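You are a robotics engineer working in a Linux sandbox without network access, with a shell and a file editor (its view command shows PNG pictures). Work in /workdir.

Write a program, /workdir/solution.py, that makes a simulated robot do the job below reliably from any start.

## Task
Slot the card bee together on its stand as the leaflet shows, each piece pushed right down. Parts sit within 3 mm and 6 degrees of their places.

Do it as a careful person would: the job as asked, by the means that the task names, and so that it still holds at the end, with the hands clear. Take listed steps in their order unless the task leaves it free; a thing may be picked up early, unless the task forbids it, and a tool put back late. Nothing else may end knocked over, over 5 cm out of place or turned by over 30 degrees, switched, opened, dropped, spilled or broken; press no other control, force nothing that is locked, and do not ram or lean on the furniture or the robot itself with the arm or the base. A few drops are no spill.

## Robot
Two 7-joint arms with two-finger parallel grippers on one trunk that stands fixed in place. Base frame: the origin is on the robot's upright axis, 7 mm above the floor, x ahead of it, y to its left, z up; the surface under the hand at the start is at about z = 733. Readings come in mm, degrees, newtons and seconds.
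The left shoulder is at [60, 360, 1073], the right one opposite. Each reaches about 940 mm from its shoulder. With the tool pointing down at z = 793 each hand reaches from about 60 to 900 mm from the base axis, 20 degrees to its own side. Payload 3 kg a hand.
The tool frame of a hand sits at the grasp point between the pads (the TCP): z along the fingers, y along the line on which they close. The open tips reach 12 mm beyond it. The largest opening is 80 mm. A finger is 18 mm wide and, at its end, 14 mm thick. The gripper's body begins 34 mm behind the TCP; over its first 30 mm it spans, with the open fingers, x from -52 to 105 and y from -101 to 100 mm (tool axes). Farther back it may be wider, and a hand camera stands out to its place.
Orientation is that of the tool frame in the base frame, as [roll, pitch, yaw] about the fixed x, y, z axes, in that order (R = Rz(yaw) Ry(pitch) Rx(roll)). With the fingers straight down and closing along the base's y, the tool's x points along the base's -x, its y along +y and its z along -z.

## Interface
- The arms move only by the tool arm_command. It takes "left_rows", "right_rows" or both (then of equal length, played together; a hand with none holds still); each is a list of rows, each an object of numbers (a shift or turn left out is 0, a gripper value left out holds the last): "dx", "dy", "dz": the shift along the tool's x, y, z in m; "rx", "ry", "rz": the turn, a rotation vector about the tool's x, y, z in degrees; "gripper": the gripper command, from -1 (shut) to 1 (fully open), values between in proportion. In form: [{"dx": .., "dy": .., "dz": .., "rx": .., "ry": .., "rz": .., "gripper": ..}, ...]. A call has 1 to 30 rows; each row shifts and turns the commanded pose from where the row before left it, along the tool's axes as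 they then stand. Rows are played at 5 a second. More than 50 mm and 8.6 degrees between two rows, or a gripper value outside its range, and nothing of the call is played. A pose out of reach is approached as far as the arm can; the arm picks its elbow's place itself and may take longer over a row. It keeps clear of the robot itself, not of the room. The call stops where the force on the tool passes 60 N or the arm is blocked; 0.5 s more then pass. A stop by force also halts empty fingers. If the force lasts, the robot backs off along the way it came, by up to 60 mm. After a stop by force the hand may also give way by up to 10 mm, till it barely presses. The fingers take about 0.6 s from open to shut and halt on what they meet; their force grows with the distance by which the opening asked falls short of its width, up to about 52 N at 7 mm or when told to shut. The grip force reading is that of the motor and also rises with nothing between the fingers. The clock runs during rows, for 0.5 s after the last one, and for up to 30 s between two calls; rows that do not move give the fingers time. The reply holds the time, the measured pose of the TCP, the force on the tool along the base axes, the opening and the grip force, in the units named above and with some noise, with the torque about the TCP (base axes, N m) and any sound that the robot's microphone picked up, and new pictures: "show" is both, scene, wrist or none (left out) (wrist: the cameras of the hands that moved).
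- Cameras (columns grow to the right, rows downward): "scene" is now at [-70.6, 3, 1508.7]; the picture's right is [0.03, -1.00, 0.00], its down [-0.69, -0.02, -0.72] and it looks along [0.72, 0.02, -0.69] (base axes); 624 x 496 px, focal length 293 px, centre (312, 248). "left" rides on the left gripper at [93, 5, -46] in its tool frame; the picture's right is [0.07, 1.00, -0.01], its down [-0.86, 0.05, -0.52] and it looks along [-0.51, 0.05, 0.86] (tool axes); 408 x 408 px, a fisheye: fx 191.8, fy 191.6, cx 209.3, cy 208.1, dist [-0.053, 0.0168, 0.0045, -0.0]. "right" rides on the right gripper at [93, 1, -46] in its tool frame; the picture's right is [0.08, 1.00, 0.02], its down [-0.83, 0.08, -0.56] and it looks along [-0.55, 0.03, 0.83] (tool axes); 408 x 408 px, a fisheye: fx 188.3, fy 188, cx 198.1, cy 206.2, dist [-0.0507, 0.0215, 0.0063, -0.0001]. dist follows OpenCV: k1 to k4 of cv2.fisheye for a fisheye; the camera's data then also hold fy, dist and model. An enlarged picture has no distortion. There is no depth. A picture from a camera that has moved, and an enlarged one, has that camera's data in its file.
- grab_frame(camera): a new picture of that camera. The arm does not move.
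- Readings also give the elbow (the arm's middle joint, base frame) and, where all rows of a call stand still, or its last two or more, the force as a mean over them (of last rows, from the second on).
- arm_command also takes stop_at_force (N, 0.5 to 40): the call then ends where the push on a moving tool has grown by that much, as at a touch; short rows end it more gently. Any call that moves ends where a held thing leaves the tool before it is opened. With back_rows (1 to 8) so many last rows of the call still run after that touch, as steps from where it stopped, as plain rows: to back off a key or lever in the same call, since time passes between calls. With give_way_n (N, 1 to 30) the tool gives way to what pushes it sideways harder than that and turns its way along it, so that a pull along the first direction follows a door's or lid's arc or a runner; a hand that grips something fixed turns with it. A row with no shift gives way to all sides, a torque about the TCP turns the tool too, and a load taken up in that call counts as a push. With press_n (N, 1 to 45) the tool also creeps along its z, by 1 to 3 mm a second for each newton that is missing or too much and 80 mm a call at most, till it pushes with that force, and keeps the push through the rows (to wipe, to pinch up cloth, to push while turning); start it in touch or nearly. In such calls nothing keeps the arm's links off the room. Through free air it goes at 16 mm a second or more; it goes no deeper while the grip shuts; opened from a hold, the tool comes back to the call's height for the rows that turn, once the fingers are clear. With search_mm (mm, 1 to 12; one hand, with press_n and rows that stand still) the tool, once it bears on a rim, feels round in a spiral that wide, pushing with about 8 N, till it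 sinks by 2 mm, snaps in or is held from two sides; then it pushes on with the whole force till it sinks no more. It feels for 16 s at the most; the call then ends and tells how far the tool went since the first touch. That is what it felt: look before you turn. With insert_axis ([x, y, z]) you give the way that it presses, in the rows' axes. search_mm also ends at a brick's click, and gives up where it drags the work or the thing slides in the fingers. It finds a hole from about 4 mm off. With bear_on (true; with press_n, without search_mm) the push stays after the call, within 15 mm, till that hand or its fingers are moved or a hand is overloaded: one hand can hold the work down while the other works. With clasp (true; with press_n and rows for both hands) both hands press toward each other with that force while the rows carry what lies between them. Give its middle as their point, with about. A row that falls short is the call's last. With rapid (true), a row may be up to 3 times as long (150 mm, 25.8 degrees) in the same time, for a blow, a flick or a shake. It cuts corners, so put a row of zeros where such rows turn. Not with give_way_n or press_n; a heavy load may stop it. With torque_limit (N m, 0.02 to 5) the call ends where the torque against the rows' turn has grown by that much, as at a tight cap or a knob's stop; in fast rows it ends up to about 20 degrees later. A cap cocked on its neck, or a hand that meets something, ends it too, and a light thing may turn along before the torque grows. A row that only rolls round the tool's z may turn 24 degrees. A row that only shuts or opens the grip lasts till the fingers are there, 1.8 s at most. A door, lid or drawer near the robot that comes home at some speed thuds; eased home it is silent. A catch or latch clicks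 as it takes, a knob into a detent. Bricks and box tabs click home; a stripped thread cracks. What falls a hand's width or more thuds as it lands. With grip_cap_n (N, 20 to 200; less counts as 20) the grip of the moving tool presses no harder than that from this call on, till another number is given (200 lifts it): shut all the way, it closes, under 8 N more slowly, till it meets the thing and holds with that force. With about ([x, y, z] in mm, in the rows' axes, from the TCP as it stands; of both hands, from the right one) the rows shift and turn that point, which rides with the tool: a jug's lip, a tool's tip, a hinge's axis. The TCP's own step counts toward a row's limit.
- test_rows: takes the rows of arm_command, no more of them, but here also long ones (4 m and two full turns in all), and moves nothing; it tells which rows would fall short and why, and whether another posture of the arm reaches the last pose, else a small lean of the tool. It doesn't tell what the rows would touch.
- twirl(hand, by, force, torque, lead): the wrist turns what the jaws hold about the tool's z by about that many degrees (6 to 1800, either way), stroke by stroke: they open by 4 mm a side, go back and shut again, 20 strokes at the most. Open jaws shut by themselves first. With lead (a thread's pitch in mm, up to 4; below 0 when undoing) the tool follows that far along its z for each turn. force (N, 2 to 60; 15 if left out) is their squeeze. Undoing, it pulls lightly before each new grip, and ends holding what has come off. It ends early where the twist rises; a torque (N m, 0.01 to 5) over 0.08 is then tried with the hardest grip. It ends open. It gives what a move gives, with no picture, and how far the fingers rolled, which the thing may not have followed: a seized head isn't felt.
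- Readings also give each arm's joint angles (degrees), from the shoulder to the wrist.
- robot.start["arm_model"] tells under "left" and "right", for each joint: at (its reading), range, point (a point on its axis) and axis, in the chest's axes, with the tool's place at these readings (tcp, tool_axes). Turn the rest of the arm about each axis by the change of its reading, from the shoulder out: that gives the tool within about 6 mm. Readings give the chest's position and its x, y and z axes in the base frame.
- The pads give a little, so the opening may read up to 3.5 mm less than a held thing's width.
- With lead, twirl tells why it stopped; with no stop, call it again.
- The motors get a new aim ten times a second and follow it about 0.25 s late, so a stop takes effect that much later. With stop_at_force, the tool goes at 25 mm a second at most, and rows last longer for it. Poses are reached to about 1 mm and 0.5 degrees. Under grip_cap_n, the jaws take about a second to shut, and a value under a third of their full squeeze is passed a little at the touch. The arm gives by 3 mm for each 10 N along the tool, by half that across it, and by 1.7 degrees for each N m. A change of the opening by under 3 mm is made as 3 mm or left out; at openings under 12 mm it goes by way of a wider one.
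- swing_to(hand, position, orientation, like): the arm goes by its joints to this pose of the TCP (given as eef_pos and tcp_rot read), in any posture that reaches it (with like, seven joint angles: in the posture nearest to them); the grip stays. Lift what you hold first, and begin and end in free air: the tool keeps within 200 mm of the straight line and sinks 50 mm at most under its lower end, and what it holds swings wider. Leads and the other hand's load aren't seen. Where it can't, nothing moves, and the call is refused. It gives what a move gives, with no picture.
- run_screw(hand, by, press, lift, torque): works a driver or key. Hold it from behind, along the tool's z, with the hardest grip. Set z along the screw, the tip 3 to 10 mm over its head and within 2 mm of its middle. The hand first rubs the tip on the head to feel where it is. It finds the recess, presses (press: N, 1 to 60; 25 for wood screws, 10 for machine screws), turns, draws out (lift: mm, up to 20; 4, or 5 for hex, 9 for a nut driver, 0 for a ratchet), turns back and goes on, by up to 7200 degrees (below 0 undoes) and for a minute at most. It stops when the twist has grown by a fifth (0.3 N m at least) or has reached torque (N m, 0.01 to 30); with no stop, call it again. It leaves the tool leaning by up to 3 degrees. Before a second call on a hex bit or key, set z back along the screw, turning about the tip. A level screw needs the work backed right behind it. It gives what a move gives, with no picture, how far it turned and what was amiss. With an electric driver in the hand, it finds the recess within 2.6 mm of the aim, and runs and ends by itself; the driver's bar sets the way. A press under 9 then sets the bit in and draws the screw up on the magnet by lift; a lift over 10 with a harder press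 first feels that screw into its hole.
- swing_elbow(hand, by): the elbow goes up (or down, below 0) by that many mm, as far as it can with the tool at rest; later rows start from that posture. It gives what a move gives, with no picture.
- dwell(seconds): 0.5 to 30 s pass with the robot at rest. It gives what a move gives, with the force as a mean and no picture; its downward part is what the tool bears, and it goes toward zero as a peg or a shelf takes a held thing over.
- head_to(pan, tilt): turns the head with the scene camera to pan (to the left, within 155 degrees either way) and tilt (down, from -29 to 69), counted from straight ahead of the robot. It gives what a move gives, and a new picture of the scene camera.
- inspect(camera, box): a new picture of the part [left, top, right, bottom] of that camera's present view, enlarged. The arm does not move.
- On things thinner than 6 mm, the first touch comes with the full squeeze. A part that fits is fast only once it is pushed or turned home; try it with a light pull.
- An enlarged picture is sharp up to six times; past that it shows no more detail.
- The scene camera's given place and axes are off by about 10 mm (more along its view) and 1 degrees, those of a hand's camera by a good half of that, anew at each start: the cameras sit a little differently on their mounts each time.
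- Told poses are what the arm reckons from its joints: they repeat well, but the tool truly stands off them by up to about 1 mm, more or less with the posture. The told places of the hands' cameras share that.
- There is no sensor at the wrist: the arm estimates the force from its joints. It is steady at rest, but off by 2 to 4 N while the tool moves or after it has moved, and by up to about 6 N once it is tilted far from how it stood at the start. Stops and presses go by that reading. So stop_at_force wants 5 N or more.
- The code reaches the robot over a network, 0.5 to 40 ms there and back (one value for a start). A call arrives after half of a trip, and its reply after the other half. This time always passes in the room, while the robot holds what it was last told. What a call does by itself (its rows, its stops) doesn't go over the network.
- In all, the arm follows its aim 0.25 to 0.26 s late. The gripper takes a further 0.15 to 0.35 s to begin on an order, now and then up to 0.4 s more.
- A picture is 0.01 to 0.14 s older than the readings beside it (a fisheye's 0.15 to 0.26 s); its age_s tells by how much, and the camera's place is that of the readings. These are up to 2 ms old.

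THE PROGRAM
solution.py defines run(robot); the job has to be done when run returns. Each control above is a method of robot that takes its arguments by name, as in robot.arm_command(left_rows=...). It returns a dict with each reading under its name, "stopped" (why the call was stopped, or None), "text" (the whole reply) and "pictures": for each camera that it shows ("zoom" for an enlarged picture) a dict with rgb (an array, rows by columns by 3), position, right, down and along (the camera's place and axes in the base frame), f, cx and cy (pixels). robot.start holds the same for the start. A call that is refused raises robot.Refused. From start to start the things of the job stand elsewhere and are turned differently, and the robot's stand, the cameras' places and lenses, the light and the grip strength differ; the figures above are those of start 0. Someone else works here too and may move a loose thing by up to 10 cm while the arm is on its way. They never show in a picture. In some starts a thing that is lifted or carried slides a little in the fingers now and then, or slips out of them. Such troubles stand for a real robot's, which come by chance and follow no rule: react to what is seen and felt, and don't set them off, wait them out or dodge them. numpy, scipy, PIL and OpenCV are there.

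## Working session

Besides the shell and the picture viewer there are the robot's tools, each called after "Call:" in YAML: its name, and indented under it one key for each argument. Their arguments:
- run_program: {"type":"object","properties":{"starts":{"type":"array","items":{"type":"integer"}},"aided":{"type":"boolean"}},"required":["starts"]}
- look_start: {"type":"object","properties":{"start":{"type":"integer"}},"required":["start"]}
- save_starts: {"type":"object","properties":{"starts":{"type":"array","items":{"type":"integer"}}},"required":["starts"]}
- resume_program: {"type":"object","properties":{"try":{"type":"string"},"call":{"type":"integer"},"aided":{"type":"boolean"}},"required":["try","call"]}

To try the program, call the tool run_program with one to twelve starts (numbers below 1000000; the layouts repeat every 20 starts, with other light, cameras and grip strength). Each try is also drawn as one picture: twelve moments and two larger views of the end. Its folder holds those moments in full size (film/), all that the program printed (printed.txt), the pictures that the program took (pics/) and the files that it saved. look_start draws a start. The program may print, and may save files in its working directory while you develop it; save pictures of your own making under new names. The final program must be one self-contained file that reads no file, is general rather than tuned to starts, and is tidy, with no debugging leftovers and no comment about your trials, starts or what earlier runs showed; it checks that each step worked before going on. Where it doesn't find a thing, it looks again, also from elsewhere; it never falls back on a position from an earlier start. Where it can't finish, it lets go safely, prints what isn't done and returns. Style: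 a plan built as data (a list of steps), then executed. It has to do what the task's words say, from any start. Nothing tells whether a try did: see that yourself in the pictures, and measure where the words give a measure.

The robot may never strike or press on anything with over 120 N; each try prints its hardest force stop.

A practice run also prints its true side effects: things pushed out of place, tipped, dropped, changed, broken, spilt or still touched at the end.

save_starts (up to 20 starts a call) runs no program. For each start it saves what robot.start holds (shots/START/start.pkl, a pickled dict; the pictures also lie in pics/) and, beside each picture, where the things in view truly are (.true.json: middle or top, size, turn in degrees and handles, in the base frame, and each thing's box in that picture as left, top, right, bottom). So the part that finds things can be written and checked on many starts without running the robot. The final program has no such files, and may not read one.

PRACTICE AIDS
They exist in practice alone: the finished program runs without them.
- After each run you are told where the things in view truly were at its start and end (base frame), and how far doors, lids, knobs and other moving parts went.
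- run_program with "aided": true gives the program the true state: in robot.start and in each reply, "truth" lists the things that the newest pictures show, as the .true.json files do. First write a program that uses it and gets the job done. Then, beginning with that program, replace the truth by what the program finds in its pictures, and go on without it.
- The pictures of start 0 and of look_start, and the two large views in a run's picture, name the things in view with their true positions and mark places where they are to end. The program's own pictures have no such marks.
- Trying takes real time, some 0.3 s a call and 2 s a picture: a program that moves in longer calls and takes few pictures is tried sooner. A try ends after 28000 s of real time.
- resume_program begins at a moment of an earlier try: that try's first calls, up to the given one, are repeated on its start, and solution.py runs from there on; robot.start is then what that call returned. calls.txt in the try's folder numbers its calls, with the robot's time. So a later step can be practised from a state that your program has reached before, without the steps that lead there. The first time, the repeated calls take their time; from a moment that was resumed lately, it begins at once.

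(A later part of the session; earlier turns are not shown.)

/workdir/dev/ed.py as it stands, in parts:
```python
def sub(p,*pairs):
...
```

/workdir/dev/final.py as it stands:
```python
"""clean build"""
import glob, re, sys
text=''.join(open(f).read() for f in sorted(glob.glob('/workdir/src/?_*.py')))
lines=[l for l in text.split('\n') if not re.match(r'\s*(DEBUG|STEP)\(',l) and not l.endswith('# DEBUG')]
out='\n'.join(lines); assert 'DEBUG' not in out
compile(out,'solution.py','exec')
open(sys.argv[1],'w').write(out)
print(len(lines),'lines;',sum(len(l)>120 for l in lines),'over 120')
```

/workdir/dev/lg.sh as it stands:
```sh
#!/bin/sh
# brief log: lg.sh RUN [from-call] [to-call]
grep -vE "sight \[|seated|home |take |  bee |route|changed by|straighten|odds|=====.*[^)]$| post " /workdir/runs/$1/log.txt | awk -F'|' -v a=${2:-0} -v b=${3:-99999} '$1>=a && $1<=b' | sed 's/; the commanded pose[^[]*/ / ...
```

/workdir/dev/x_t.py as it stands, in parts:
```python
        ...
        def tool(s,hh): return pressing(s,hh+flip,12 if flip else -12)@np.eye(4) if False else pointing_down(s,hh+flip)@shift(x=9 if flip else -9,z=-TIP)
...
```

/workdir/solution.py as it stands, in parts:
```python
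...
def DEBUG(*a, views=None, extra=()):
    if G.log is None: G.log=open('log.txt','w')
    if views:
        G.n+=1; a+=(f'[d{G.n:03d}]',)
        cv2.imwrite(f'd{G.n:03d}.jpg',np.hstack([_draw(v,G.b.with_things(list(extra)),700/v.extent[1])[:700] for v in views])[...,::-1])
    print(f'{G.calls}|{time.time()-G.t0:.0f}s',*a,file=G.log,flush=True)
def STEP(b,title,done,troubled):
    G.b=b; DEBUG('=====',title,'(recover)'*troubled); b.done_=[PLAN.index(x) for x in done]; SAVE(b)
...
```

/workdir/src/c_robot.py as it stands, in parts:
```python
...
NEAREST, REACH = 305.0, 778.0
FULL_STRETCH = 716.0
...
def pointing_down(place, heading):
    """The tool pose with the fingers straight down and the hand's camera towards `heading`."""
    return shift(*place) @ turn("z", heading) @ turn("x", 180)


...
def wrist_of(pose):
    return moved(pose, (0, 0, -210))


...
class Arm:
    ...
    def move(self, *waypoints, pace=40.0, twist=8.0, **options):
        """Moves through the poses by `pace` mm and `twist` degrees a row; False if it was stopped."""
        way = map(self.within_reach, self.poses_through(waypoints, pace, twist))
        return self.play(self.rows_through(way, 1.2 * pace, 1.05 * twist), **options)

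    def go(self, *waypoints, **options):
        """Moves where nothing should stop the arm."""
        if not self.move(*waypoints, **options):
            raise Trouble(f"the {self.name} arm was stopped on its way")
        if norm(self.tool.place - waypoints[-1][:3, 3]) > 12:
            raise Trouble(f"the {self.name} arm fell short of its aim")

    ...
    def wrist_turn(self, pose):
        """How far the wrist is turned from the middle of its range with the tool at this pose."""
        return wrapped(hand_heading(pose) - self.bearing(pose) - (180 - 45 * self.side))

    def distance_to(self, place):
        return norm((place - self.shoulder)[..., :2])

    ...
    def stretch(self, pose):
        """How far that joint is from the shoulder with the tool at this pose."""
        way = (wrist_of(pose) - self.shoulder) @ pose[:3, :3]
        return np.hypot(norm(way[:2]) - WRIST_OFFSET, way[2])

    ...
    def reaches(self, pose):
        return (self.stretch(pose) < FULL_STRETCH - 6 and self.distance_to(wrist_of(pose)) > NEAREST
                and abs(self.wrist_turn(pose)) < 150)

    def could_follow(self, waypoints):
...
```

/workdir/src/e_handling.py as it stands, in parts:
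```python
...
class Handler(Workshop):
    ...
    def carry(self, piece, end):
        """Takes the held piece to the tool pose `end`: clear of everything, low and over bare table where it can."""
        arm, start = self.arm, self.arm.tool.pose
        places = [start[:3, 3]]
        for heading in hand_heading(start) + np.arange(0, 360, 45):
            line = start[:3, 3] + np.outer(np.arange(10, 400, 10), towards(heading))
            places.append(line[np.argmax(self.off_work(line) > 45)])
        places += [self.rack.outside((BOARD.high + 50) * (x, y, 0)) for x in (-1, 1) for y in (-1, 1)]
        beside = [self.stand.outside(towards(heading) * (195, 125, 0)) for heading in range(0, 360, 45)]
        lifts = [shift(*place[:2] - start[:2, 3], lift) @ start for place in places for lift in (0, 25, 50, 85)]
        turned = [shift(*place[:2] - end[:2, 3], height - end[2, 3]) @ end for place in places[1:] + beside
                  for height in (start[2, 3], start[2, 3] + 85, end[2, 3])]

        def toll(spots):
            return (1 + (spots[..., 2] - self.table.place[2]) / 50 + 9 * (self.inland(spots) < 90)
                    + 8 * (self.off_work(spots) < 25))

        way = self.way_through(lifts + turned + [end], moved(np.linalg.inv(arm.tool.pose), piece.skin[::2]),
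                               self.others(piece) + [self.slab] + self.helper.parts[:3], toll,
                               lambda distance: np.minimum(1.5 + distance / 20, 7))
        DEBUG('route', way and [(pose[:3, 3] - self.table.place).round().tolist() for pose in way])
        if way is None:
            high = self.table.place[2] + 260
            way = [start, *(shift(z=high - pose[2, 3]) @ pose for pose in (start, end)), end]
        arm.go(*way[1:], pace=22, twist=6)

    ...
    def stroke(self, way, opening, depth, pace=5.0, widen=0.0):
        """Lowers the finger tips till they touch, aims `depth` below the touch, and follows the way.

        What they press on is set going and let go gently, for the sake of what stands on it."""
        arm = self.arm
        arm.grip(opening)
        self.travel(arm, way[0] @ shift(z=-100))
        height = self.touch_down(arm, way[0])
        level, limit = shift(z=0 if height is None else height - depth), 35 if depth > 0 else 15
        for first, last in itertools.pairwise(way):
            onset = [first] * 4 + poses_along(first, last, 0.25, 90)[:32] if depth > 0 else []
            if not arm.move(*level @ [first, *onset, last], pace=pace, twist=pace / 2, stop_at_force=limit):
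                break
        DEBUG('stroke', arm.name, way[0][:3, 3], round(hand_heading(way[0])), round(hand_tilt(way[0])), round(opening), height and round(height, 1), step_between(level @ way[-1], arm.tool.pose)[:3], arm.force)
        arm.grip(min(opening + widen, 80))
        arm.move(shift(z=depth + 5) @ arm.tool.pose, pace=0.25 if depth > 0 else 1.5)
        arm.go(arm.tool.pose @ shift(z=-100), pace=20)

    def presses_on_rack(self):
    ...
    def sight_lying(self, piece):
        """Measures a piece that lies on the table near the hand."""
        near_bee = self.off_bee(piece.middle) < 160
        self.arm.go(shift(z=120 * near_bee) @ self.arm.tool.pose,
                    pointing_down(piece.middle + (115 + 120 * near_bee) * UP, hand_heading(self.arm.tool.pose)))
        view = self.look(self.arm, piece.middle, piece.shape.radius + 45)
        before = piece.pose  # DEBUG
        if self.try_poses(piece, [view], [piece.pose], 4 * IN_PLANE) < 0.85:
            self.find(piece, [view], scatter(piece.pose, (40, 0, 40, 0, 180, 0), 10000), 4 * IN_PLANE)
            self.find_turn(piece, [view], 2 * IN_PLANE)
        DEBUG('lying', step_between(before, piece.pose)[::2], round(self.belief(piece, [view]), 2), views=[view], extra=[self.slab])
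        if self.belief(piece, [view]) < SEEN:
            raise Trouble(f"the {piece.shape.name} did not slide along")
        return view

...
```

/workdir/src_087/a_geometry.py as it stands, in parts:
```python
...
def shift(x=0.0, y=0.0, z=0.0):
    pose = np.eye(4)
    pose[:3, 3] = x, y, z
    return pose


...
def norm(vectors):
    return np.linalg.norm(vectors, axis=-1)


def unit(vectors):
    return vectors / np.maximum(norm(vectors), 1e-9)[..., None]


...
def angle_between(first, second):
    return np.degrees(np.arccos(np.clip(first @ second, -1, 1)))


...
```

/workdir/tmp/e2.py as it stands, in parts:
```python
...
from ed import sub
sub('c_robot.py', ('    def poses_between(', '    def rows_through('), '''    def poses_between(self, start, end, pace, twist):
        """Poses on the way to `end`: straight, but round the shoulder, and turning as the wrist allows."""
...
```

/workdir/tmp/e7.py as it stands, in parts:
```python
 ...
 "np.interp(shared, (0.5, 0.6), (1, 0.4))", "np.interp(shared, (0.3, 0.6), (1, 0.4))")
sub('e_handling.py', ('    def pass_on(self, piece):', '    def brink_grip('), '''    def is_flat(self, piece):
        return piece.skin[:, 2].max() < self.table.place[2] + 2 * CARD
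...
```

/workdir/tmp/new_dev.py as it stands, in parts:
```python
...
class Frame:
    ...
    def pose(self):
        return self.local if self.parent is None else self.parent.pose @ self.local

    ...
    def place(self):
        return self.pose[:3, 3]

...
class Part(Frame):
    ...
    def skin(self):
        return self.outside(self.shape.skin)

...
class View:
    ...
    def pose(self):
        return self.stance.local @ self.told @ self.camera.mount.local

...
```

View /workdir/tmp/m.png

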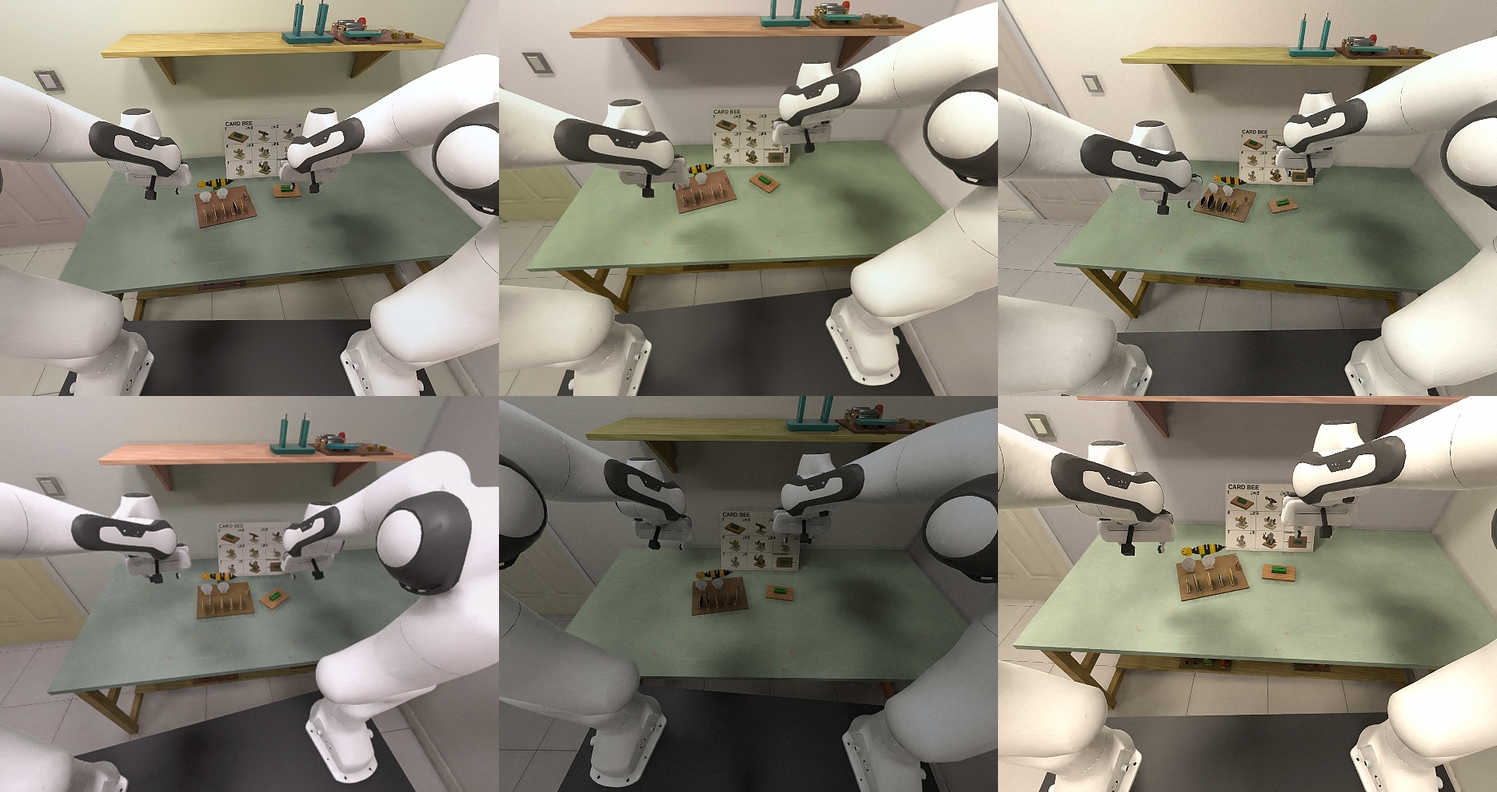

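```bash
cd /workdir && python - <<'E'
import sys; sys.path.insert(0,'dev')
from ed import sub
sub('c_robot.py',
'''        return (self.stretch(pose) < FULL_STRETCH - 6 and self.distance_to(wrist_of(pose)) > NEAREST
                and abs(self.wrist_turn(pose)) < 150)
''','''        way = wrist_of(pose) - self.shoulder
        overbent = angle_between(pose[:3, 2], unit(way)) < 72 - norm(way) / 15
        return (self.stretch(pose) < FULL_STRETCH - 6 and self.distance_to(wrist_of(pose)) > NEAREST
                and abs(self.wrist_turn(pose)) < 150 and not overbent)
''')
sub('e_handling.py',
'''        lifts = [shift(*place[:2] - start[:2, 3], lift) @ start for place in places for lift in (0, 25, 50, 85)]
''','''        dip = min(0, self.table.place[2] + 12 - piece.skin[:, 2].min())
        lifts = [shift(*place[:2] - start[:2, 3], lift) @ start for place in places for lift in (0, dip, 25, 50, 85)]
''',
'''for height in (start[2, 3], start[2, 3] + 85, end[2, 3])]''','''for height in (*start[2, 3] + np.array([dip, 0, 85]), end[2, 3])]''',
'''        arm.go(arm.tool.pose @ shift(z=-100), pace=20)
''','''        arm.move(arm.tool.pose @ shift(z=-100), pace=20)
''',
'''        self.arm.go(shift(z=120 * near_bee) @ self.arm.tool.pose,
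                    pointing_down(''','''        self.arm.move(shift(z=120 * near_bee) @ self.arm.tool.pose,
                      pointing_down(''')
E
grep -n "def fares" -A12 src/a_geometry.py; sh dev/res.sh 095_start1102 190 5; cat dev/x_res.py; sed -n 1,80p dev/harness.py
```

```text
def MAIN(robot):
    b,done=LOAD(robot,STATE)
    if not hasattr(b,'rack_home'):
        d=b.__dict__.pop('rack_drawn',np.zeros(3)); b.rack_home=b.rack.local[:3,3]-d; b.stand_set=True; b.searched=[]
    if STOP: del PLAN[STOP:]
    G.limit=800
    for _ in range(3):
        try: b.recover(); break
        except Trouble as t: print(t)
    print(len(execute(PLAN,b)),"steps left")


# ======================= dev harness
import pickle, time, traceback, os, copy
np.set_printoptions(precision=1, suppress=True, linewidth=200, legacy='1.25')
class G: limit=2200; log=None; b=None; n=0; calls=0; truth={}; t0=time.time(); clock=0
def _draw(view, things, sc):
    im=cv2.resize(view.lens['rgb'],None,fx=sc,fy=sc,interpolation=cv2.INTER_CUBIC)
    for p in things:
        m=match_edges(p,view,things+view.hands,0)
        ok=((np.abs(m.offsets)<np.maximum(1.3,.4*norm(m.gains))[:,None])*m.strengths).max(axis=1,initial=0)>0.2
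        for (u,v),o in zip((view.pixels(m.points)+.5)*sc-.5,ok):
            cv2.circle(im,(int(u*16),int(v*16)),8,(0,255,255) if o else (255,0,255),-1,cv2.LINE_AA,4)
    return im
def DEBUG(*a, views=None, extra=()):
    if G.log is None: G.log=open('log.txt','w')
    if views:
        G.n+=1; a+=(f'[d{G.n:03d}]',)
        cv2.imwrite(f'd{G.n:03d}.jpg',np.hstack([_draw(v,G.b.with_things(list(extra)),700/v.extent[1])[:700] for v in views])[...,::-1])
    print(f'{G.calls}|{time.time()-G.t0:.0f}s',*a,file=G.log,flush=True)
def STEP(b,title,done,troubled):
    G.b=b; DEBUG('=====',title,'(recover)'*troubled); b.done_=[PLAN.index(x) for x in done]; SAVE(b)
def LOAD(robot,path):
    b=Builder.__new__(Builder); b.variety=np.random.default_rng(0); b.failed_grips=[]; b.__dict__.update(_U(open(path,'rb')).load()); G.b=b
    for a in b.arms: a.play([{}])
    b.done={PLAN[i] for i in b.done_}
    return b,b.done
class _P(pickle.Pickler):
    def persistent_id(s,o):
        if isinstance(o,Spy): return 'robot'
        if isinstance(o,(Shape,type)):
            for k,v in globals().items():
                if v is o and k!='Rotation': return k
class _U(pickle.Unpickler):
    def persistent_load(s,k): return G.robot if k=='robot' else PLAN[k][-1] if isinstance(k,int) else globals()[k]
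def SAVE(b):
    d={k:v for k,v in b.__dict__.items() if k!='done'}
    _P(open(f'state{G.calls}.pkl','wb')).dump(d)
class Limit(BaseException): pass
class Spy:
    def __init__(s,r): s.r=r; s.start=r.start; s.Refused=r.Refused
    def __getattr__(s,n):
        def f(**k):
            if G.calls>G.limit: raise Limit()
            try: r=getattr(s.r,n)(**k)
            except s.Refused as e: DEBUG('REFUSED',n,e); raise
            finally: G.calls+=1
            x=[l for l in r['text'].split('\n') if not l.startswith(('right_','left_','chest','head','clock')) and 'of its own' not in l and 'stops so far' not in l and l.strip()[-1:]!='N']
            if (r.get('stopped') or 'heard' in r['text'] or 'short by' in r['text']) and n!='test_rows':
                h='left' if 'left_rows' in k or k.get('hand')=='left' else 'right'
                DEBUG('  !',n,{a:b for a,b in k.items() if 'rows' not in a},' '.join(x)[:300],r.get(h+'_eef_pos'),r.get(h+'_ft_force'),r.get(h+'_grip_width'),*([r.get(h+'_tcp_rot'),r.get(h+'_joint angles')] if 'short by' in r['text'] else []))
            return r
        return f
_run=run
def run(robot):
    G.robot=Spy(robot); G.t0=time.time(); pickle.dump(robot.start,open('start.pkl','wb'))
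    try: (MAIN if 'MAIN' in globals() else _run)(G.robot)
    except Limit: print('call limit')
    except Exception: print(traceback.format_exc()[-120:]); DEBUG(traceback.format_exc())
    if G.b:
        SAVE(G.b); DEBUG('END k',round(G.b.size.value,3),'z',G.b.table.place[2].round(1),'slab',G.b.slab.place,heading_of(G.b.slab.pose[:,0]).round(1),'cpu',round(time.process_time()))

def TRUE(robot,name,near=None):
    T=robot.grab_frame(camera='scene')['truth']; T=T['things'] if isinstance(T,dict) else T
    T=[t for t in T if name in t['name']]
    t=min(T,key=lambda t:0 if near is None else norm(np.array(t['centre'])-near))
    return np.array([*t['centre'],t['yaw'],t['tilt']],float)
```

Call:
resume_program:
  try: "095_start1102"
  call: 190

```text
start 1102: the program ran to its end; ended at 864 s after 286 calls; force stops 0; side effects: none; picture: runs/096_start1102/film.png
truly, at the start (base frame, mm): bee stand middle [724.0, -182.0, 755.0], turned -76.0 degrees; card bee body middle [858.0, 87.0, 789.0], turned -105.0 degrees; small black card disc middle [734.0, 222.0, 771.0], turned 72.0 degrees; yellow card disc middle [707.0, 139.0, 777.0], turned 72.0 degrees; large black card disc middle [721.0, 180.0, 781.0], turned 72.0 degrees; yellow card disc middle [688.0, 65.0, 777.0], turned 66.0 degrees; small black card disc middle [692.0, 110.0, 771.0], turned 62.0 degrees; card wing middle [817.0, 174.0, 786.0], turned -108.0 degrees; card wing middle [791.0, 97.0, 786.0], turned -108.0 degrees; card feeler piece middle [744.0, 3.0, 777.0], turned 69.0 degrees; bee parts rack middle [759.0, 107.0, 751.0], turned -108.0 degrees; bee leaflet middle [994.0, -174.0, 872.0], turned -94.0 degrees
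truly, at the end (base frame, mm): bee stand middle [591.0, -90.0, 755.0], turned -65.0 degrees; card bee body middle [590.0, -90.0, 795.0], turned -65.0 degrees; small black card disc middle [675.0, 363.0, 771.0], turned 72.0 degrees; yellow card disc middle [648.0, 281.0, 777.0], turned 72.0 degrees; large black card disc middle [596.0, -101.0, 814.0], turned -65.0 degrees; yellow card disc middle [629.0, 207.0, 777.0], turned 66.0 degrees; small black card disc middle [633.0, 252.0, 771.0], turned 62.0 degrees; card wing middle [758.0, 315.0, 786.0], turned -108.0 degrees; card wing middle [733.0, 238.0, 786.0], turned -108.0 degrees; card feeler piece middle [685.0, 144.0, 777.0], turned 69.0 degrees; bee parts rack middle [700.0, 248.0, 751.0], turned -108.0 degrees
0 steps left
```

```bash
cd /workdir && sh dev/lg.sh 096_start1102 | head -70; grep -h "route" runs/096_start1102/log.txt | cut -c1-220
```

```text
13|13s refind stand [591.1 -90.2 740.6] [0.9, 0.9] [d001]
23|23s refind rack [699.3 246.7 741.1] [0.84, 0.87, 0.82, 0.79, 0.91, 0.89, 0.9, 0.96] [d002]
37|45s seek large black disc [576. 296. 751.9] [572.5 297.3 747.6] [-0.13, 0.03, 0.99] 0.791289210319519 [d003]
43|146s slide large black disc -1.8 0.0 42 7 [-8. 8.9]
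49|158s stroke right [597.8 255.7 767. ] -18 42 26 -5.2 [ 0.3 -0.4 -0.6] [-1.7 -0.5 1.6]
63|173s refind stand [591.1 -90.4 740.6] [0.91, 0.9] [d005]
73|184s refind rack [699.7 248.1 741.1] [0.85, 0.84, 0.83, 0.79, 0.91, 0.87, 0.85, 0.97] [d006]
87|204s seek large black disc [568. 304. 743.9] [561.7 304.4 743.1] [-0.01, 0, 1.0] 0.7913057804107666 [d007]
95|212s edge (1, 0, 0) [-3. 0.3 0. 0. 0. 0.4] [d008]
95|212s miss [ 320.9 362.2 -145.7] -212.5
102|251s slide large black disc -1.8 0.0 0 12 [-59. -90.5]
108|265s stroke left [592.7 353.4 754.4] 147 0 6 -2.3 [0.4 0.1 0.2] [-1.9 -1.8 0.5]
125|282s refind stand [591.2 -90.2 740.6] [0.87, 0.9] [d009]
135|292s refind rack [700.1 248. 741.1] [0.85, 0.83, 0.83, 0.82, 0.91, 0.9, 0.84, 0.93] [d010]
149|316s seek large black disc [504. 208. 743.9] [501.4 211.4 743.2] [-0.02, 0, 1.0] 0.83599853515625 [d011]
157|322s edge (1, 0, 0) [-0.2 -0.2 0. 0. 0. -0. ] [d012]
157|322s miss [ 430.4 347.8 -145.9] -161.6
157|322s push large black disc [501.4 211.4 742.4] [470.5 306.5 742.4] -100
175|348s stroke left [528.8 197.3 754.4] 150 0 66 -2.5 [-0.4 0.6 -0.3] [ 0.3 -1. 0.6]
181|353s lying [ 0.1 -1.9 30.7] 0.92 [d013]
181|353s miss [372.5 240.1 -76.6] -94.0
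181|353s push large black disc [472.5 306.8 742.4] [499.7 565.4 742.4] -77
198|387s stroke left [493.4 280.1 754.4] 126 0 62 -2.4 [ 0.1 -0.1 -0.3] [ 2.5 -1. 1. ]
204|392s lying [-1.5 -0.2 20.6] 0.85 [d014]
204|392s miss [102.1 127. -20.6] -78.2
204|392s push large black disc [500.4 566.4 742.4] [493.5 667.5 742.4] -21
214|405s stroke left [490.7 532.9 754.4] 72 0 62 -2.5 [0.1 0. 0.2] [ 0.5 -1.6 -0.1]
220|409s lying [ 0.5 1.3 -5.4] 0.79 [d015]
220|409s miss [-3.2 73.9 5.4] -66.9
220|410s push large black disc [492.2 667.7 742.4] [441.1 702.3 742.4] 5
229|421s stroke left [522.7 645.3 754.4] 144 0 59 -2.6 [-0.4 -0.5 0.7] [-1.4 0.1 0.5]
235|423s lying [-0.4 1.3 -1.7] 0.89 [d016]
235|423s miss [-10.9 12.2 1.9] -11.4
235|423s push large black disc [440.1 703.2 742.4] [426.5 711.6 742.4] 2
243|431s stroke left [471.6 680.4 754.4] 144 0 59 -2.4 [-0.1 0.2 0.2] [-1.7 -0.8 -0.1]
249|434s lying [-0.1 0.3 0.7] 0.94 [d017]
249|434s miss [-11. -3.8 -0.6] 3.8
277|484s sink [-0. 0.2 3.1 -0. 0.5 -0.3]
286|491s END k 0.957 z 740.9 slab [414.2 780.6 740.9] -5.2 cpu 160
264|455s route [[510.0, 673.0, 109.0], [506.0, 664.0, 82.0], [458.0, -7.0, 82.0], [483.0, -141.0, 109.0], [596.0, -101.0, 190.0]]
```

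```bash
cd /workdir && python dev/final.py solution.py && python dev/lint.py solution.py && cp solution.py tmp/clean_097.py && rm -rf src_097 && cp -r src src_097 && grep -c "DEBUG\|STEP(" solution.py; wc solution.py; python -c "import solution"
```

```text
2471 lines; 0 over 120
0
  2470  14615 127604 solution.py
```

Call:
run_program:
  starts: [1110,1111,1112,1113,1114,1115,1116,1117,1118,1119]

```text
start 1110: the program ran to its end; ended at 685 s after 477 calls; force stops 0; side effects: none; picture: runs/097_start1110/film.png
truly, at the start (base frame, mm): bee stand middle [709.0, -172.0, 746.0], turned -87.0 degrees; card bee body middle [801.0, 133.0, 780.0], turned -94.0 degrees; small black card disc middle [658.0, 204.0, 762.0], turned 96.0 degrees; yellow card disc middle [665.0, 127.0, 769.0], turned -83.0 degrees; large black card disc middle [668.0, 171.0, 772.0], turned 95.0 degrees; yellow card disc middle [676.0, 44.0, 769.0], turned 96.0 degrees; small black card disc middle [665.0, 91.0, 762.0], turned 114.0 degrees; card wing middle [750.0, 196.0, 777.0], turned -84.0 degrees; card wing middle [759.0, 117.0, 777.0], turned -84.0 degrees; card feeler piece middle [753.0, -4.0, 768.0], turned -84.0 degrees; bee parts rack middle [726.0, 113.0, 743.0], turned -84.0 degrees; bee leaflet middle [963.0, -129.0, 864.0], turned -94.0 degrees
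truly, at the end (base frame, mm): bee stand middle [563.0, -131.0, 746.0], turned -65.0 degrees; card bee body middle [562.0, -130.0, 786.0], turned -65.0 degrees; small black card disc middle [549.0, -101.0, 803.0], turned 115.0 degrees; yellow card disc middle [558.0, -121.0, 804.0], turned -65.0 degrees; large black card disc middle [567.0, -141.0, 804.0], turned 114.0 degrees; yellow card disc middle [577.0, -161.0, 804.0], turned -65.0 degrees; small black card disc middle [586.0, -182.0, 803.0], turned 115.0 degrees; card wing middle [582.0, -135.0, 848.0], turned -64.0 degrees; card wing middle [553.0, -148.0, 848.0], turned -66.0 degrees; card feeler piece middle [533.0, -66.0, 831.0], turned -68.0 degrees

start 1111: the program ran to its end; ended at 583 s after 424 calls; force stops 0; side effects: none; picture: runs/097_start1111/film.png
truly, at the start (base frame, mm): bee stand middle [672.0, -213.0, 756.0], turned -95.0 degrees; card bee body middle [736.0, 70.0, 790.0], turned -99.0 degrees; small black card disc middle [597.0, 170.0, 772.0], turned 93.0 degrees; yellow card disc middle [586.0, 97.0, 778.0], turned 81.0 degrees; large black card disc middle [593.0, 140.0, 782.0], turned 81.0 degrees; yellow card disc middle [584.0, 19.0, 778.0], turned 83.0 degrees; small black card disc middle [578.0, 65.0, 772.0], turned 78.0 degrees; card wing middle [690.0, 150.0, 787.0], turned -99.0 degrees; card wing middle [677.0, 68.0, 787.0], turned -99.0 degrees; card feeler piece middle [637.0, -50.0, 778.0], turned 72.0 degrees; bee parts rack middle [644.0, 73.0, 752.0], turned -99.0 degrees; bee leaflet middle [912.0, -143.0, 873.0], turned -94.0 degrees
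truly, at the end (base frame, mm): bee stand middle [443.0, -231.0, 756.0], turned -65.0 degrees; card bee body middle [442.0, -230.0, 796.0], turned -65.0 degrees; small black card disc middle [428.0, -200.0, 815.0], turned -65.0 degrees; yellow card disc middle [438.0, -221.0, 815.0], turned 115.0 degrees; large black card disc middle [448.0, -242.0, 815.0], turned 115.0 degrees; yellow card disc middle [457.0, -263.0, 815.0], turned 115.0 degrees; small black card disc middle [468.0, -284.0, 815.0], turned -65.0 degrees; card wing middle [463.0, -235.0, 861.0], turned -65.0 degrees; card wing middle [433.0, -249.0, 861.0], turned -65.0 degrees; card feeler piece middle [411.0, -165.0, 843.0], turned 114.0 degrees

start 1112: the program ran to its end; ended at 1781 s after 1001 calls; force stops 0; side effects: none; picture: runs/097_start1112/film.png
truly, at the start (base frame, mm): bee stand middle [690.0, -244.0, 758.0], turned -112.0 degrees; card bee body middle [796.0, 28.0, 796.0], turned -99.0 degrees; small black card disc middle [648.0, 140.0, 776.0], turned 77.0 degrees; yellow card disc middle [629.0, 49.0, 783.0], turned 80.0 degrees; large black card disc middle [647.0, 114.0, 786.0], turned 77.0 degrees; yellow card disc middle [618.0, -46.0, 783.0], turned 84.0 degrees; small black card disc middle [625.0, 11.0, 776.0], turned -99.0 degrees; card wing middle [745.0, 115.0, 792.0], turned -99.0 degrees; card wing middle [731.0, 26.0, 792.0], turned -99.0 degrees; card feeler piece middle [681.0, -82.0, 782.0], turned 89.0 degrees; bee parts rack middle [694.0, 32.0, 753.0], turned -99.0 degrees
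truly, at the end (base frame, mm): bee stand middle [501.0, -172.0, 758.0], turned -65.0 degrees; card bee body middle [660.0, 117.0, 746.0], turned -108.0 degrees; small black card disc middle [631.0, 476.0, 776.0], turned 76.0 degrees; yellow card disc middle [611.0, 385.0, 783.0], turned 80.0 degrees; large black card disc middle [629.0, 449.0, 786.0], turned 76.0 degrees; yellow card disc middle [599.0, 289.0, 783.0], turned 83.0 degrees; small black card disc middle [606.0, 346.0, 776.0], turned -99.0 degrees; card wing middle [727.0, 449.0, 792.0], turned -99.0 degrees; card wing middle [712.0, 360.0, 792.0], turned -99.0 degrees; card feeler piece middle [661.0, 288.0, 751.0], turned 71.0 degrees; bee parts rack middle [676.0, 367.0, 753.0], turned -99.0 degrees
body into the stand: the left arm was stopped on its way
body into the stand: there is no room for the fingers at the body
body into the stand: there is no room for the fingers at the body
body into the stand: there is no room for the fingers at the body
body into the stand: there is no room for the fingers at the body
body into the stand: there is no room for the fingers at the body
body into the stand: there is no room for the fingers at the body
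body into the stand: there is no room for the fingers at the body
body into the stand: there is no room for the fingers at the body
body into the stand: there is no room for the fingers at the body
body into the stand: there is no room for the fingers at the body
body into the stand: there is no room for the fingers at the body
body into the stand: there is no room for the fingers at the body
body into the stand: there is no room for the fingers at the body
body into the stand: there is no room for the fingers at the body
Not done: body into the stand; large disc onto the middle; front yellow disc; rear yellow disc; front small disc; rear small disc; feelers onto the head; check what the wings will cover; far wing; near wing; slide the rack back; check the whole bee

start 1113: the program ran to its end; ended at 600 s after 430 calls; force stops 0; side effects: none; picture: runs/097_start1113/film.png
truly, at the start (base frame, mm): bee stand middle [629.0, -161.0, 747.0], turned -76.0 degrees; card bee body middle [686.0, 142.0, 781.0], turned -78.0 degrees; small black card disc middle [528.0, 175.0, 763.0], turned 110.0 degrees; yellow card disc middle [549.0, 105.0, 769.0], turned 119.0 degrees; large black card disc middle [542.0, 136.0, 773.0], turned 110.0 degrees; yellow card disc middle [585.0, 4.0, 769.0], turned 103.0 degrees; small black card disc middle [565.0, 66.0, 763.0], turned 110.0 degrees; card wing middle [620.0, 189.0, 778.0], turned -70.0 degrees; card wing middle [647.0, 114.0, 778.0], turned -70.0 degrees; card feeler piece middle [656.0, 13.0, 769.0], turned 112.0 degrees; bee parts rack middle [616.0, 103.0, 743.0], turned -70.0 degrees; bee leaflet middle [896.0, -116.0, 865.0], turned -93.0 degrees; crimper frame middle [840.0, -218.0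, 1413.0], turned -88.0 degrees; top plate middle [805.0, -412.0, 1377.0], turned -88.0 degrees
truly, at the end (base frame, mm): bee stand middle [457.0, -219.0, 747.0], turned -66.0 degrees; card bee body middle [457.0, -218.0, 786.0], turned -66.0 degrees; small black card disc middle [444.0, -188.0, 804.0], turned -66.0 degrees; yellow card disc middle [453.0, -209.0, 805.0], turned -66.0 degrees; large black card disc middle [462.0, -229.0, 805.0], turned -65.0 degrees; yellow card disc middle [472.0, -250.0, 805.0], turned -66.0 degrees; small black card disc middle [481.0, -270.0, 804.0], turned -66.0 degrees; card wing middle [448.0, -236.0, 849.0], turned -65.0 degrees; card wing middle [476.0, -221.0, 850.0], turned -66.0 degrees; card feeler piece middle [428.0, -154.0, 832.0], turned -65.0 degrees

start 1114: the program ran to its end; ended at 1831 s after 1112 calls; force stops 0; side effects: none; picture: runs/097_start1114/film.png
truly, at the start (base frame, mm): bee stand middle [738.0, -195.0, 761.0], turned -53.0 degrees; card bee body middle [796.0, 79.0, 796.0], turned -90.0 degrees; small black card disc middle [646.0, 152.0, 778.0], turned 96.0 degrees; yellow card disc middle [655.0, 66.0, 784.0], turned 96.0 degrees; large black card disc middle [650.0, 109.0, 787.0], turned 96.0 degrees; yellow card disc middle [663.0, -20.0, 784.0], turned 96.0 degrees; small black card disc middle [649.0, 34.0, 778.0], turned 89.0 degrees; card wing middle [741.0, 142.0, 793.0], turned -84.0 degrees; card wing middle [749.0, 61.0, 793.0], turned -84.0 degrees; card feeler piece middle [736.0, -64.0, 783.0], turned 82.0 degrees; bee parts rack middle [715.0, 58.0, 757.0], turned -84.0 degrees
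truly, at the end (base frame, mm): bee stand middle [560.0, -123.0, 761.0], turned -65.0 degrees; card bee body middle [560.0, -122.0, 802.0], turned -65.0 degrees; small black card disc middle [546.0, -92.0, 820.0], turned -65.0 degrees; yellow card disc middle [555.0, -113.0, 820.0], turned 114.0 degrees; large black card disc middle [565.0, -133.0, 820.0], turned 115.0 degrees; yellow card disc middle [575.0, -154.0, 820.0], turned -65.0 degrees; small black card disc middle [585.0, -175.0, 820.0], turned -65.0 degrees; card wing middle [580.0, -126.0, 866.0], turned -65.0 degrees; card wing middle [550.0, -140.0, 866.0], turned -64.0 degrees; card feeler piece middle [530.0, -57.0, 848.0], turned 115.0 degrees
bring the rack within reach: the rack does not slide
large disc onto the middle: the left arm was stopped on its way
large disc onto the middle: the left arm was stopped on its way

start 1115: the program ran to its end; ended at 865 s after 576 calls; force stops 0; side effects: none; picture: runs/097_start1115/film.png
truly, at the start (base frame, mm): bee stand middle [677.0, -206.0, 752.0], turned -94.0 degrees; card bee body middle [778.0, 146.0, 787.0], turned -73.0 degrees; small black card disc middle [594.0, 182.0, 769.0], turned 108.0 degrees; yellow card disc middle [622.0, 111.0, 775.0], turned 111.0 degrees; large black card disc middle [608.0, 140.0, 779.0], turned 108.0 degrees; yellow card disc middle [650.0, 13.0, 775.0], turned 108.0 degrees; small black card disc middle [636.0, 56.0, 769.0], turned 108.0 degrees; card wing middle [691.0, 194.0, 784.0], turned -72.0 degrees; card wing middle [718.0, 114.0, 784.0], turned -72.0 degrees; card feeler piece middle [744.0, -1.0, 775.0], turned 107.0 degrees; bee parts rack middle [685.0, 103.0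, 748.0], turned -72.0 degrees; bee leaflet middle [978.0, -175.0, 869.0], turned -87.0 degrees
truly, at the end (base frame, mm): bee stand middle [552.0, -130.0, 752.0], turned -65.0 degrees; card bee body middle [551.0, -129.0, 793.0], turned -65.0 degrees; small black card disc middle [537.0, -98.0, 812.0], turned 115.0 degrees; yellow card disc middle [547.0, -119.0, 813.0], turned 115.0 degrees; large black card disc middle [557.0, -141.0, 813.0], turned 115.0 degrees; yellow card disc middle [567.0, -162.0, 813.0], turned 114.0 degrees; small black card disc middle [577.0, -184.0, 812.0], turned 115.0 degrees; card wing middle [572.0, -134.0, 860.0], turned -65.0 degrees; card wing middle [541.0, -148.0, 860.0], turned -64.0 degrees; card feeler piece middle [520.0, -62.0, 841.0], turned -65.0 degrees
feelers onto the head: the left arm was stopped on its way

start 1116: the program ran to its end; ended at 635 s after 470 calls; force stops 0; side effects: none; picture: runs/097_start1116/film.png
truly, at the start (base frame, mm): bee stand middle [676.0, -115.0, 746.0], turned -70.0 degrees; card bee body middle [744.0, 213.0, 782.0], turned -78.0 degrees; small black card disc middle [580.0, 285.0, 763.0], turned 97.0 degrees; yellow card disc middle [591.0, 186.0, 770.0], turned -78.0 degrees; large black card disc middle [575.0, 238.0, 773.0], turned 97.0 degrees; yellow card disc middle [604.0, 89.0, 770.0], turned 102.0 degrees; small black card disc middle [608.0, 132.0, 763.0], turned 95.0 degrees; card wing middle [671.0, 273.0, 779.0], turned -78.0 degrees; card wing middle [688.0, 191.0, 779.0], turned -78.0 degrees; card feeler piece middle [681.0, 61.0, 769.0], turned 110.0 degrees; bee parts rack middle [654.0, 184.0, 743.0], turned -78.0 degrees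; bee leaflet middle [924.0, 4.0, 863.0], turned -82.0 degrees; crimper frame middle [899.0, -136.0, 1412.0], turned -84.0 degrees
truly, at the end (base frame, mm): bee stand middle [512.0, -173.0, 746.0], turned -65.0 degrees; card bee body middle [511.0, -172.0, 788.0], turned -65.0 degrees; small black card disc middle [497.0, -141.0, 807.0], turned -64.0 degrees; yellow card disc middle [507.0, -162.0, 807.0], turned -65.0 degrees; large black card disc middle [517.0, -184.0, 807.0], turned 115.0 degrees; yellow card disc middle [527.0, -205.0, 807.0], turned 115.0 degrees; small black card disc middle [537.0, -227.0, 807.0], turned -65.0 degrees; card wing middle [531.0, -177.0, 854.0], turned -65.0 degrees; card wing middle [502.0, -191.0, 854.0], turned -65.0 degrees; card feeler piece middle [480.0, -105.0, 835.0], turned -65.0 degrees

start 1117: the program ran to its end; ended at 567 s after 426 calls; force stops 0; side effects: none; picture: runs/097_start1117/film.png
truly, at the start (base frame, mm): bee stand middle [597.0, -189.0, 748.0], turned -112.0 degrees; card bee body middle [771.0, 78.0, 785.0], turned -100.0 degrees; small black card disc middle [624.0, 206.0, 766.0], turned -104.0 degrees; yellow card disc middle [602.0, 116.0, 773.0], turned 76.0 degrees; large black card disc middle [613.0, 161.0, 776.0], turned 76.0 degrees; yellow card disc middle [579.0, 25.0, 773.0], turned 76.0 degrees; small black card disc middle [590.0, 71.0, 766.0], turned 76.0 degrees; card wing middle [717.0, 162.0, 782.0], turned -104.0 degrees; card wing middle [695.0, 77.0, 782.0], turned -104.0 degrees; card feeler piece middle [641.0, -36.0, 772.0], turned 76.0 degrees; bee parts rack middle [660.0, 85.0, 744.0], turned -104.0 degrees; bee leaflet middle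 [892.0, -199.0, 864.0], turned -98.0 degrees
truly, at the end (base frame, mm): bee stand middle [441.0, -222.0, 748.0], turned -65.0 degrees; card bee body middle [441.0, -221.0, 792.0], turned -65.0 degrees; small black card disc middle [425.0, -189.0, 811.0], turned 115.0 degrees; yellow card disc middle [436.0, -211.0, 812.0], turned 115.0 degrees; large black card disc middle [447.0, -234.0, 812.0], turned 115.0 degrees; yellow card disc middle [457.0, -256.0, 812.0], turned 115.0 degrees; small black card disc middle [468.0, -278.0, 811.0], turned 115.0 degrees; card wing middle [463.0, -226.0, 861.0], turned -65.0 degrees; card wing middle [431.0, -241.0, 861.0], turned -65.0 degrees; card feeler piece middle [408.0, -151.0, 841.0], turned 112.0 degrees; thumb nut middle [734.0, -626.0, 1368.0], turned -96.0 degrees; thumb nut middle [739.0, -577.0, 1368.0], turned -96.0 degrees

start 1118: the program ran to its end; ended at 1526 s after 981 calls; force stops 0; side effects: none; picture: runs/097_start1118/film.png
truly, at the start (base frame, mm): bee stand middle [645.0, -124.0, 755.0], turned -62.0 degrees; card bee body middle [691.0, 213.0, 791.0], turned -73.0 degrees; small black card disc middle [517.0, 242.0, 772.0], turned 89.0 degrees; yellow card disc middle [540.0, 171.0, 779.0], turned -73.0 degrees; large black card disc middle [527.0, 214.0, 783.0], turned 107.0 degrees; yellow card disc middle [573.0, 76.0, 779.0], turned 111.0 degrees; small black card disc middle [553.0, 128.0, 772.0], turned -73.0 degrees; card wing middle [612.0, 266.0, 788.0], turned -73.0 degrees; card wing middle [637.0, 185.0, 788.0], turned -73.0 degrees; card feeler piece middle [642.0, 75.0, 778.0], turned 122.0 degrees; bee parts rack middle [603.0, 175.0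, 751.0], turned -73.0 degrees; top plate middle [824.0, -354.0, 1384.0], turned -86.0 degrees; crimper frame middle [850.0, -159.0, 1421.0], turned -86.0 degrees; upper roller middle [894.0, -344.0, 1393.0], turned -43.0 degrees; crimper parts board middle [904.0, -416.0, 1380.0], turned -86.0 degrees; thumb nut middle [831.0, -478.0, 1376.0], turned -86.0 degrees
truly, at the end (base frame, mm): bee stand middle [501.0, -181.0, 755.0], turned -65.0 degrees; card bee body middle [501.0, -180.0, 797.0], turned -66.0 degrees; small black card disc middle [487.0, -148.0, 816.0], turned -66.0 degrees; yellow card disc middle [497.0, -170.0, 817.0], turned -66.0 degrees; large black card disc middle [506.0, -192.0, 817.0], turned 112.0 degrees; yellow card disc middle [516.0, -213.0, 817.0], turned -66.0 degrees; small black card disc middle [526.0, -235.0, 816.0], turned -66.0 degrees; card wing middle [522.0, -186.0, 864.0], turned -67.0 degrees; card wing middle [491.0, -198.0, 864.0], turned -68.0 degrees; card feeler piece middle [470.0, -112.0, 845.0], turned -66.0 degrees
rear yellow disc: the left arm was stopped on its way

start 1119: the program ran to its end; ended at 1369 s after 897 calls; force stops 0; side effects: none; picture: runs/097_start1119/film.png
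truly, at the start (base frame, mm): bee stand middle [722.0, -170.0, 755.0], turned -117.0 degrees; card bee body middle [790.0, 119.0, 792.0], turned -92.0 degrees; small black card disc middle [636.0, 220.0, 772.0], turned 88.0 degrees; yellow card disc middle [632.0, 129.0, 779.0], turned 88.0 degrees; large black card disc middle [636.0, 184.0, 783.0], turned 85.0 degrees; yellow card disc middle [628.0, 39.0, 779.0], turned 88.0 degrees; small black card disc middle [630.0, 84.0, 772.0], turned 88.0 degrees; card wing middle [733.0, 196.0, 789.0], turned -92.0 degrees; card wing middle [729.0, 110.0, 789.0], turned -92.0 degrees; card feeler piece middle [699.0, -8.0, 778.0], turned 88.0 degrees; bee parts rack middle [694.0, 112.0, 751.0], turned -92.0 degrees
truly, at the end (base frame, mm): bee stand middle [553.0, -130.0, 755.0], turned -65.0 degrees; card bee body middle [552.0, -129.0, 798.0], turned -65.0 degrees; small black card disc middle [578.0, -185.0, 817.0], turned -65.0 degrees; yellow card disc middle [568.0, -163.0, 817.0], turned 115.0 degrees; large black card disc middle [558.0, -141.0, 817.0], turned 115.0 degrees; yellow card disc middle [547.0, -119.0, 817.0], turned 114.0 degrees; small black card disc middle [538.0, -97.0, 817.0], turned -66.0 degrees; card wing middle [573.0, -133.0, 865.0], turned -65.0 degrees; card wing middle [542.0, -148.0, 865.0], turned -65.0 degrees; card feeler piece middle [521.0, -60.0, 846.0], turned 115.0 degrees
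front yellow disc: the left arm was stopped on its way
front small disc: the left arm was stopped on its way
```

```bash
cd /workdir && cat dev/judge.py && ls runs/097_start1112 && ls runs/097_start1112/pics | wc -l && head -c 1500 runs/097_start1112/calls.txt
```

```text
"""judge.py FILE: rows 'start  stand body s y L y s w w f', each thing x,y,z,turn as the run reported them"""
import sys, numpy as np
sys.path.insert(0,'/workdir/tmp'); import clean_059 as S
mid=lambda s:(s.low+s.high)/2
body=S.shift(12,0,75); big=body@S.turn('z',90)
want=[S.moved(body,mid(S.BODY))]+[S.moved(body@S.shift(x)@S.turn('z',90),mid(s)) for s,x in ((S.SMALL_DISC,-48),(S.YELLOW_DISC,-24),(S.LARGE_DISC,0),(S.YELLOW_DISC,24),(S.SMALL_DISC,48))]
want+=[S.moved(big@S.shift(x,0,22),mid(S.WING)) for x in (17,-17)]+[S.moved(body@S.shift(-88,0,12),mid(S.FEELERS))]
want=np.array(want)-(0,0,16)
for line in open(sys.argv[1]):
    n,*t=line.split(); t=np.array([[float(v) for v in x.split(',')] for x in t])
    got=(t[1:,:3]-t[0,:3])@S.turn('z',t[0,3])[:3,:3]
    k=(got*want).sum()/(want**2).sum(); e=got-k*want
    print(n,'size %.3f'%k,'worst place %.1f mm'%S.norm(e).max(),'height %+.1f..%+.1f'%(e[:,2].min(),e[:,2].max()),'worst turn %.0f deg'%np.abs((t[1:,3]-t[0,3]+90)%180-90).max())
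calls.txt
film
film.png
pics
printed.txt
solution.py
668
1 2.7 s arm_command
2 3.7 s arm_command
3 7.2 s arm_command
4 8.9 s arm_command
5 10.1 s head_to
6 10.1 s inspect
7 11.5 s inspect
8 11.8 s inspect
9 12.0 s inspect
10 12.3 s inspect
11 13.8 s arm_command
12 14.5 s arm_command
13 14.6 s inspect
14 16.2 s arm_command
15 17.0 s arm_command
16 17.0 s inspect
17 17.2 s inspect
18 22.8 s arm_command
19 23.6 s arm_command
20 23.6 s inspect
21 25.5 s arm_command
22 26.2 s arm_command
23 26.2 s inspect
24 26.4 s inspect
25 34.4 s arm_command
26 35.3 s arm_command
27 35.4 s inspect
28 39.6 s arm_command
29 41.3 s arm_command
30 46.0 s arm_command
31 47.7 s arm_command
32 47.8 s inspect
33 50.0 s arm_command
34 51.0 s arm_command
35 51.7 s arm_command
36 51.8 s inspect
37 54.9 s arm_command
38 55.8 s arm_command
39 56.6 s arm_command
40 56.6 s inspect
41 87.2 s arm_command
42 88.7 s arm_command
43 90.7 s arm_command
44 94.9 s arm_command
45 99.0 s arm_command
46 99.9 s arm_command
47 102.7 s arm_command
48 107.0 s arm_command
49 108.4 s arm_command
50 110.3 s arm_command
51 114.4 s arm_command
52 121.0 s arm_command
53 127.5 s arm_command
54 134.1 s arm_command
55 140.6 s arm_command
56 147.2 s arm_command
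57 148.3 s arm_command
58 154.9 s arm_command
59 157.8 s arm_command
60 159.4 s arm_command
61 163.1 s arm_command
62 164.1 s arm_command
63 164.1 s inspect
64 164.7 s inspect
65 168.2 s arm_command
66 169.2 s arm_command
67 169.2 s inspect
68 172.3 s arm_command
69 173.2 s arm_command
70 173.3 s inspect
71 176.5 s arm_command
72 178
```

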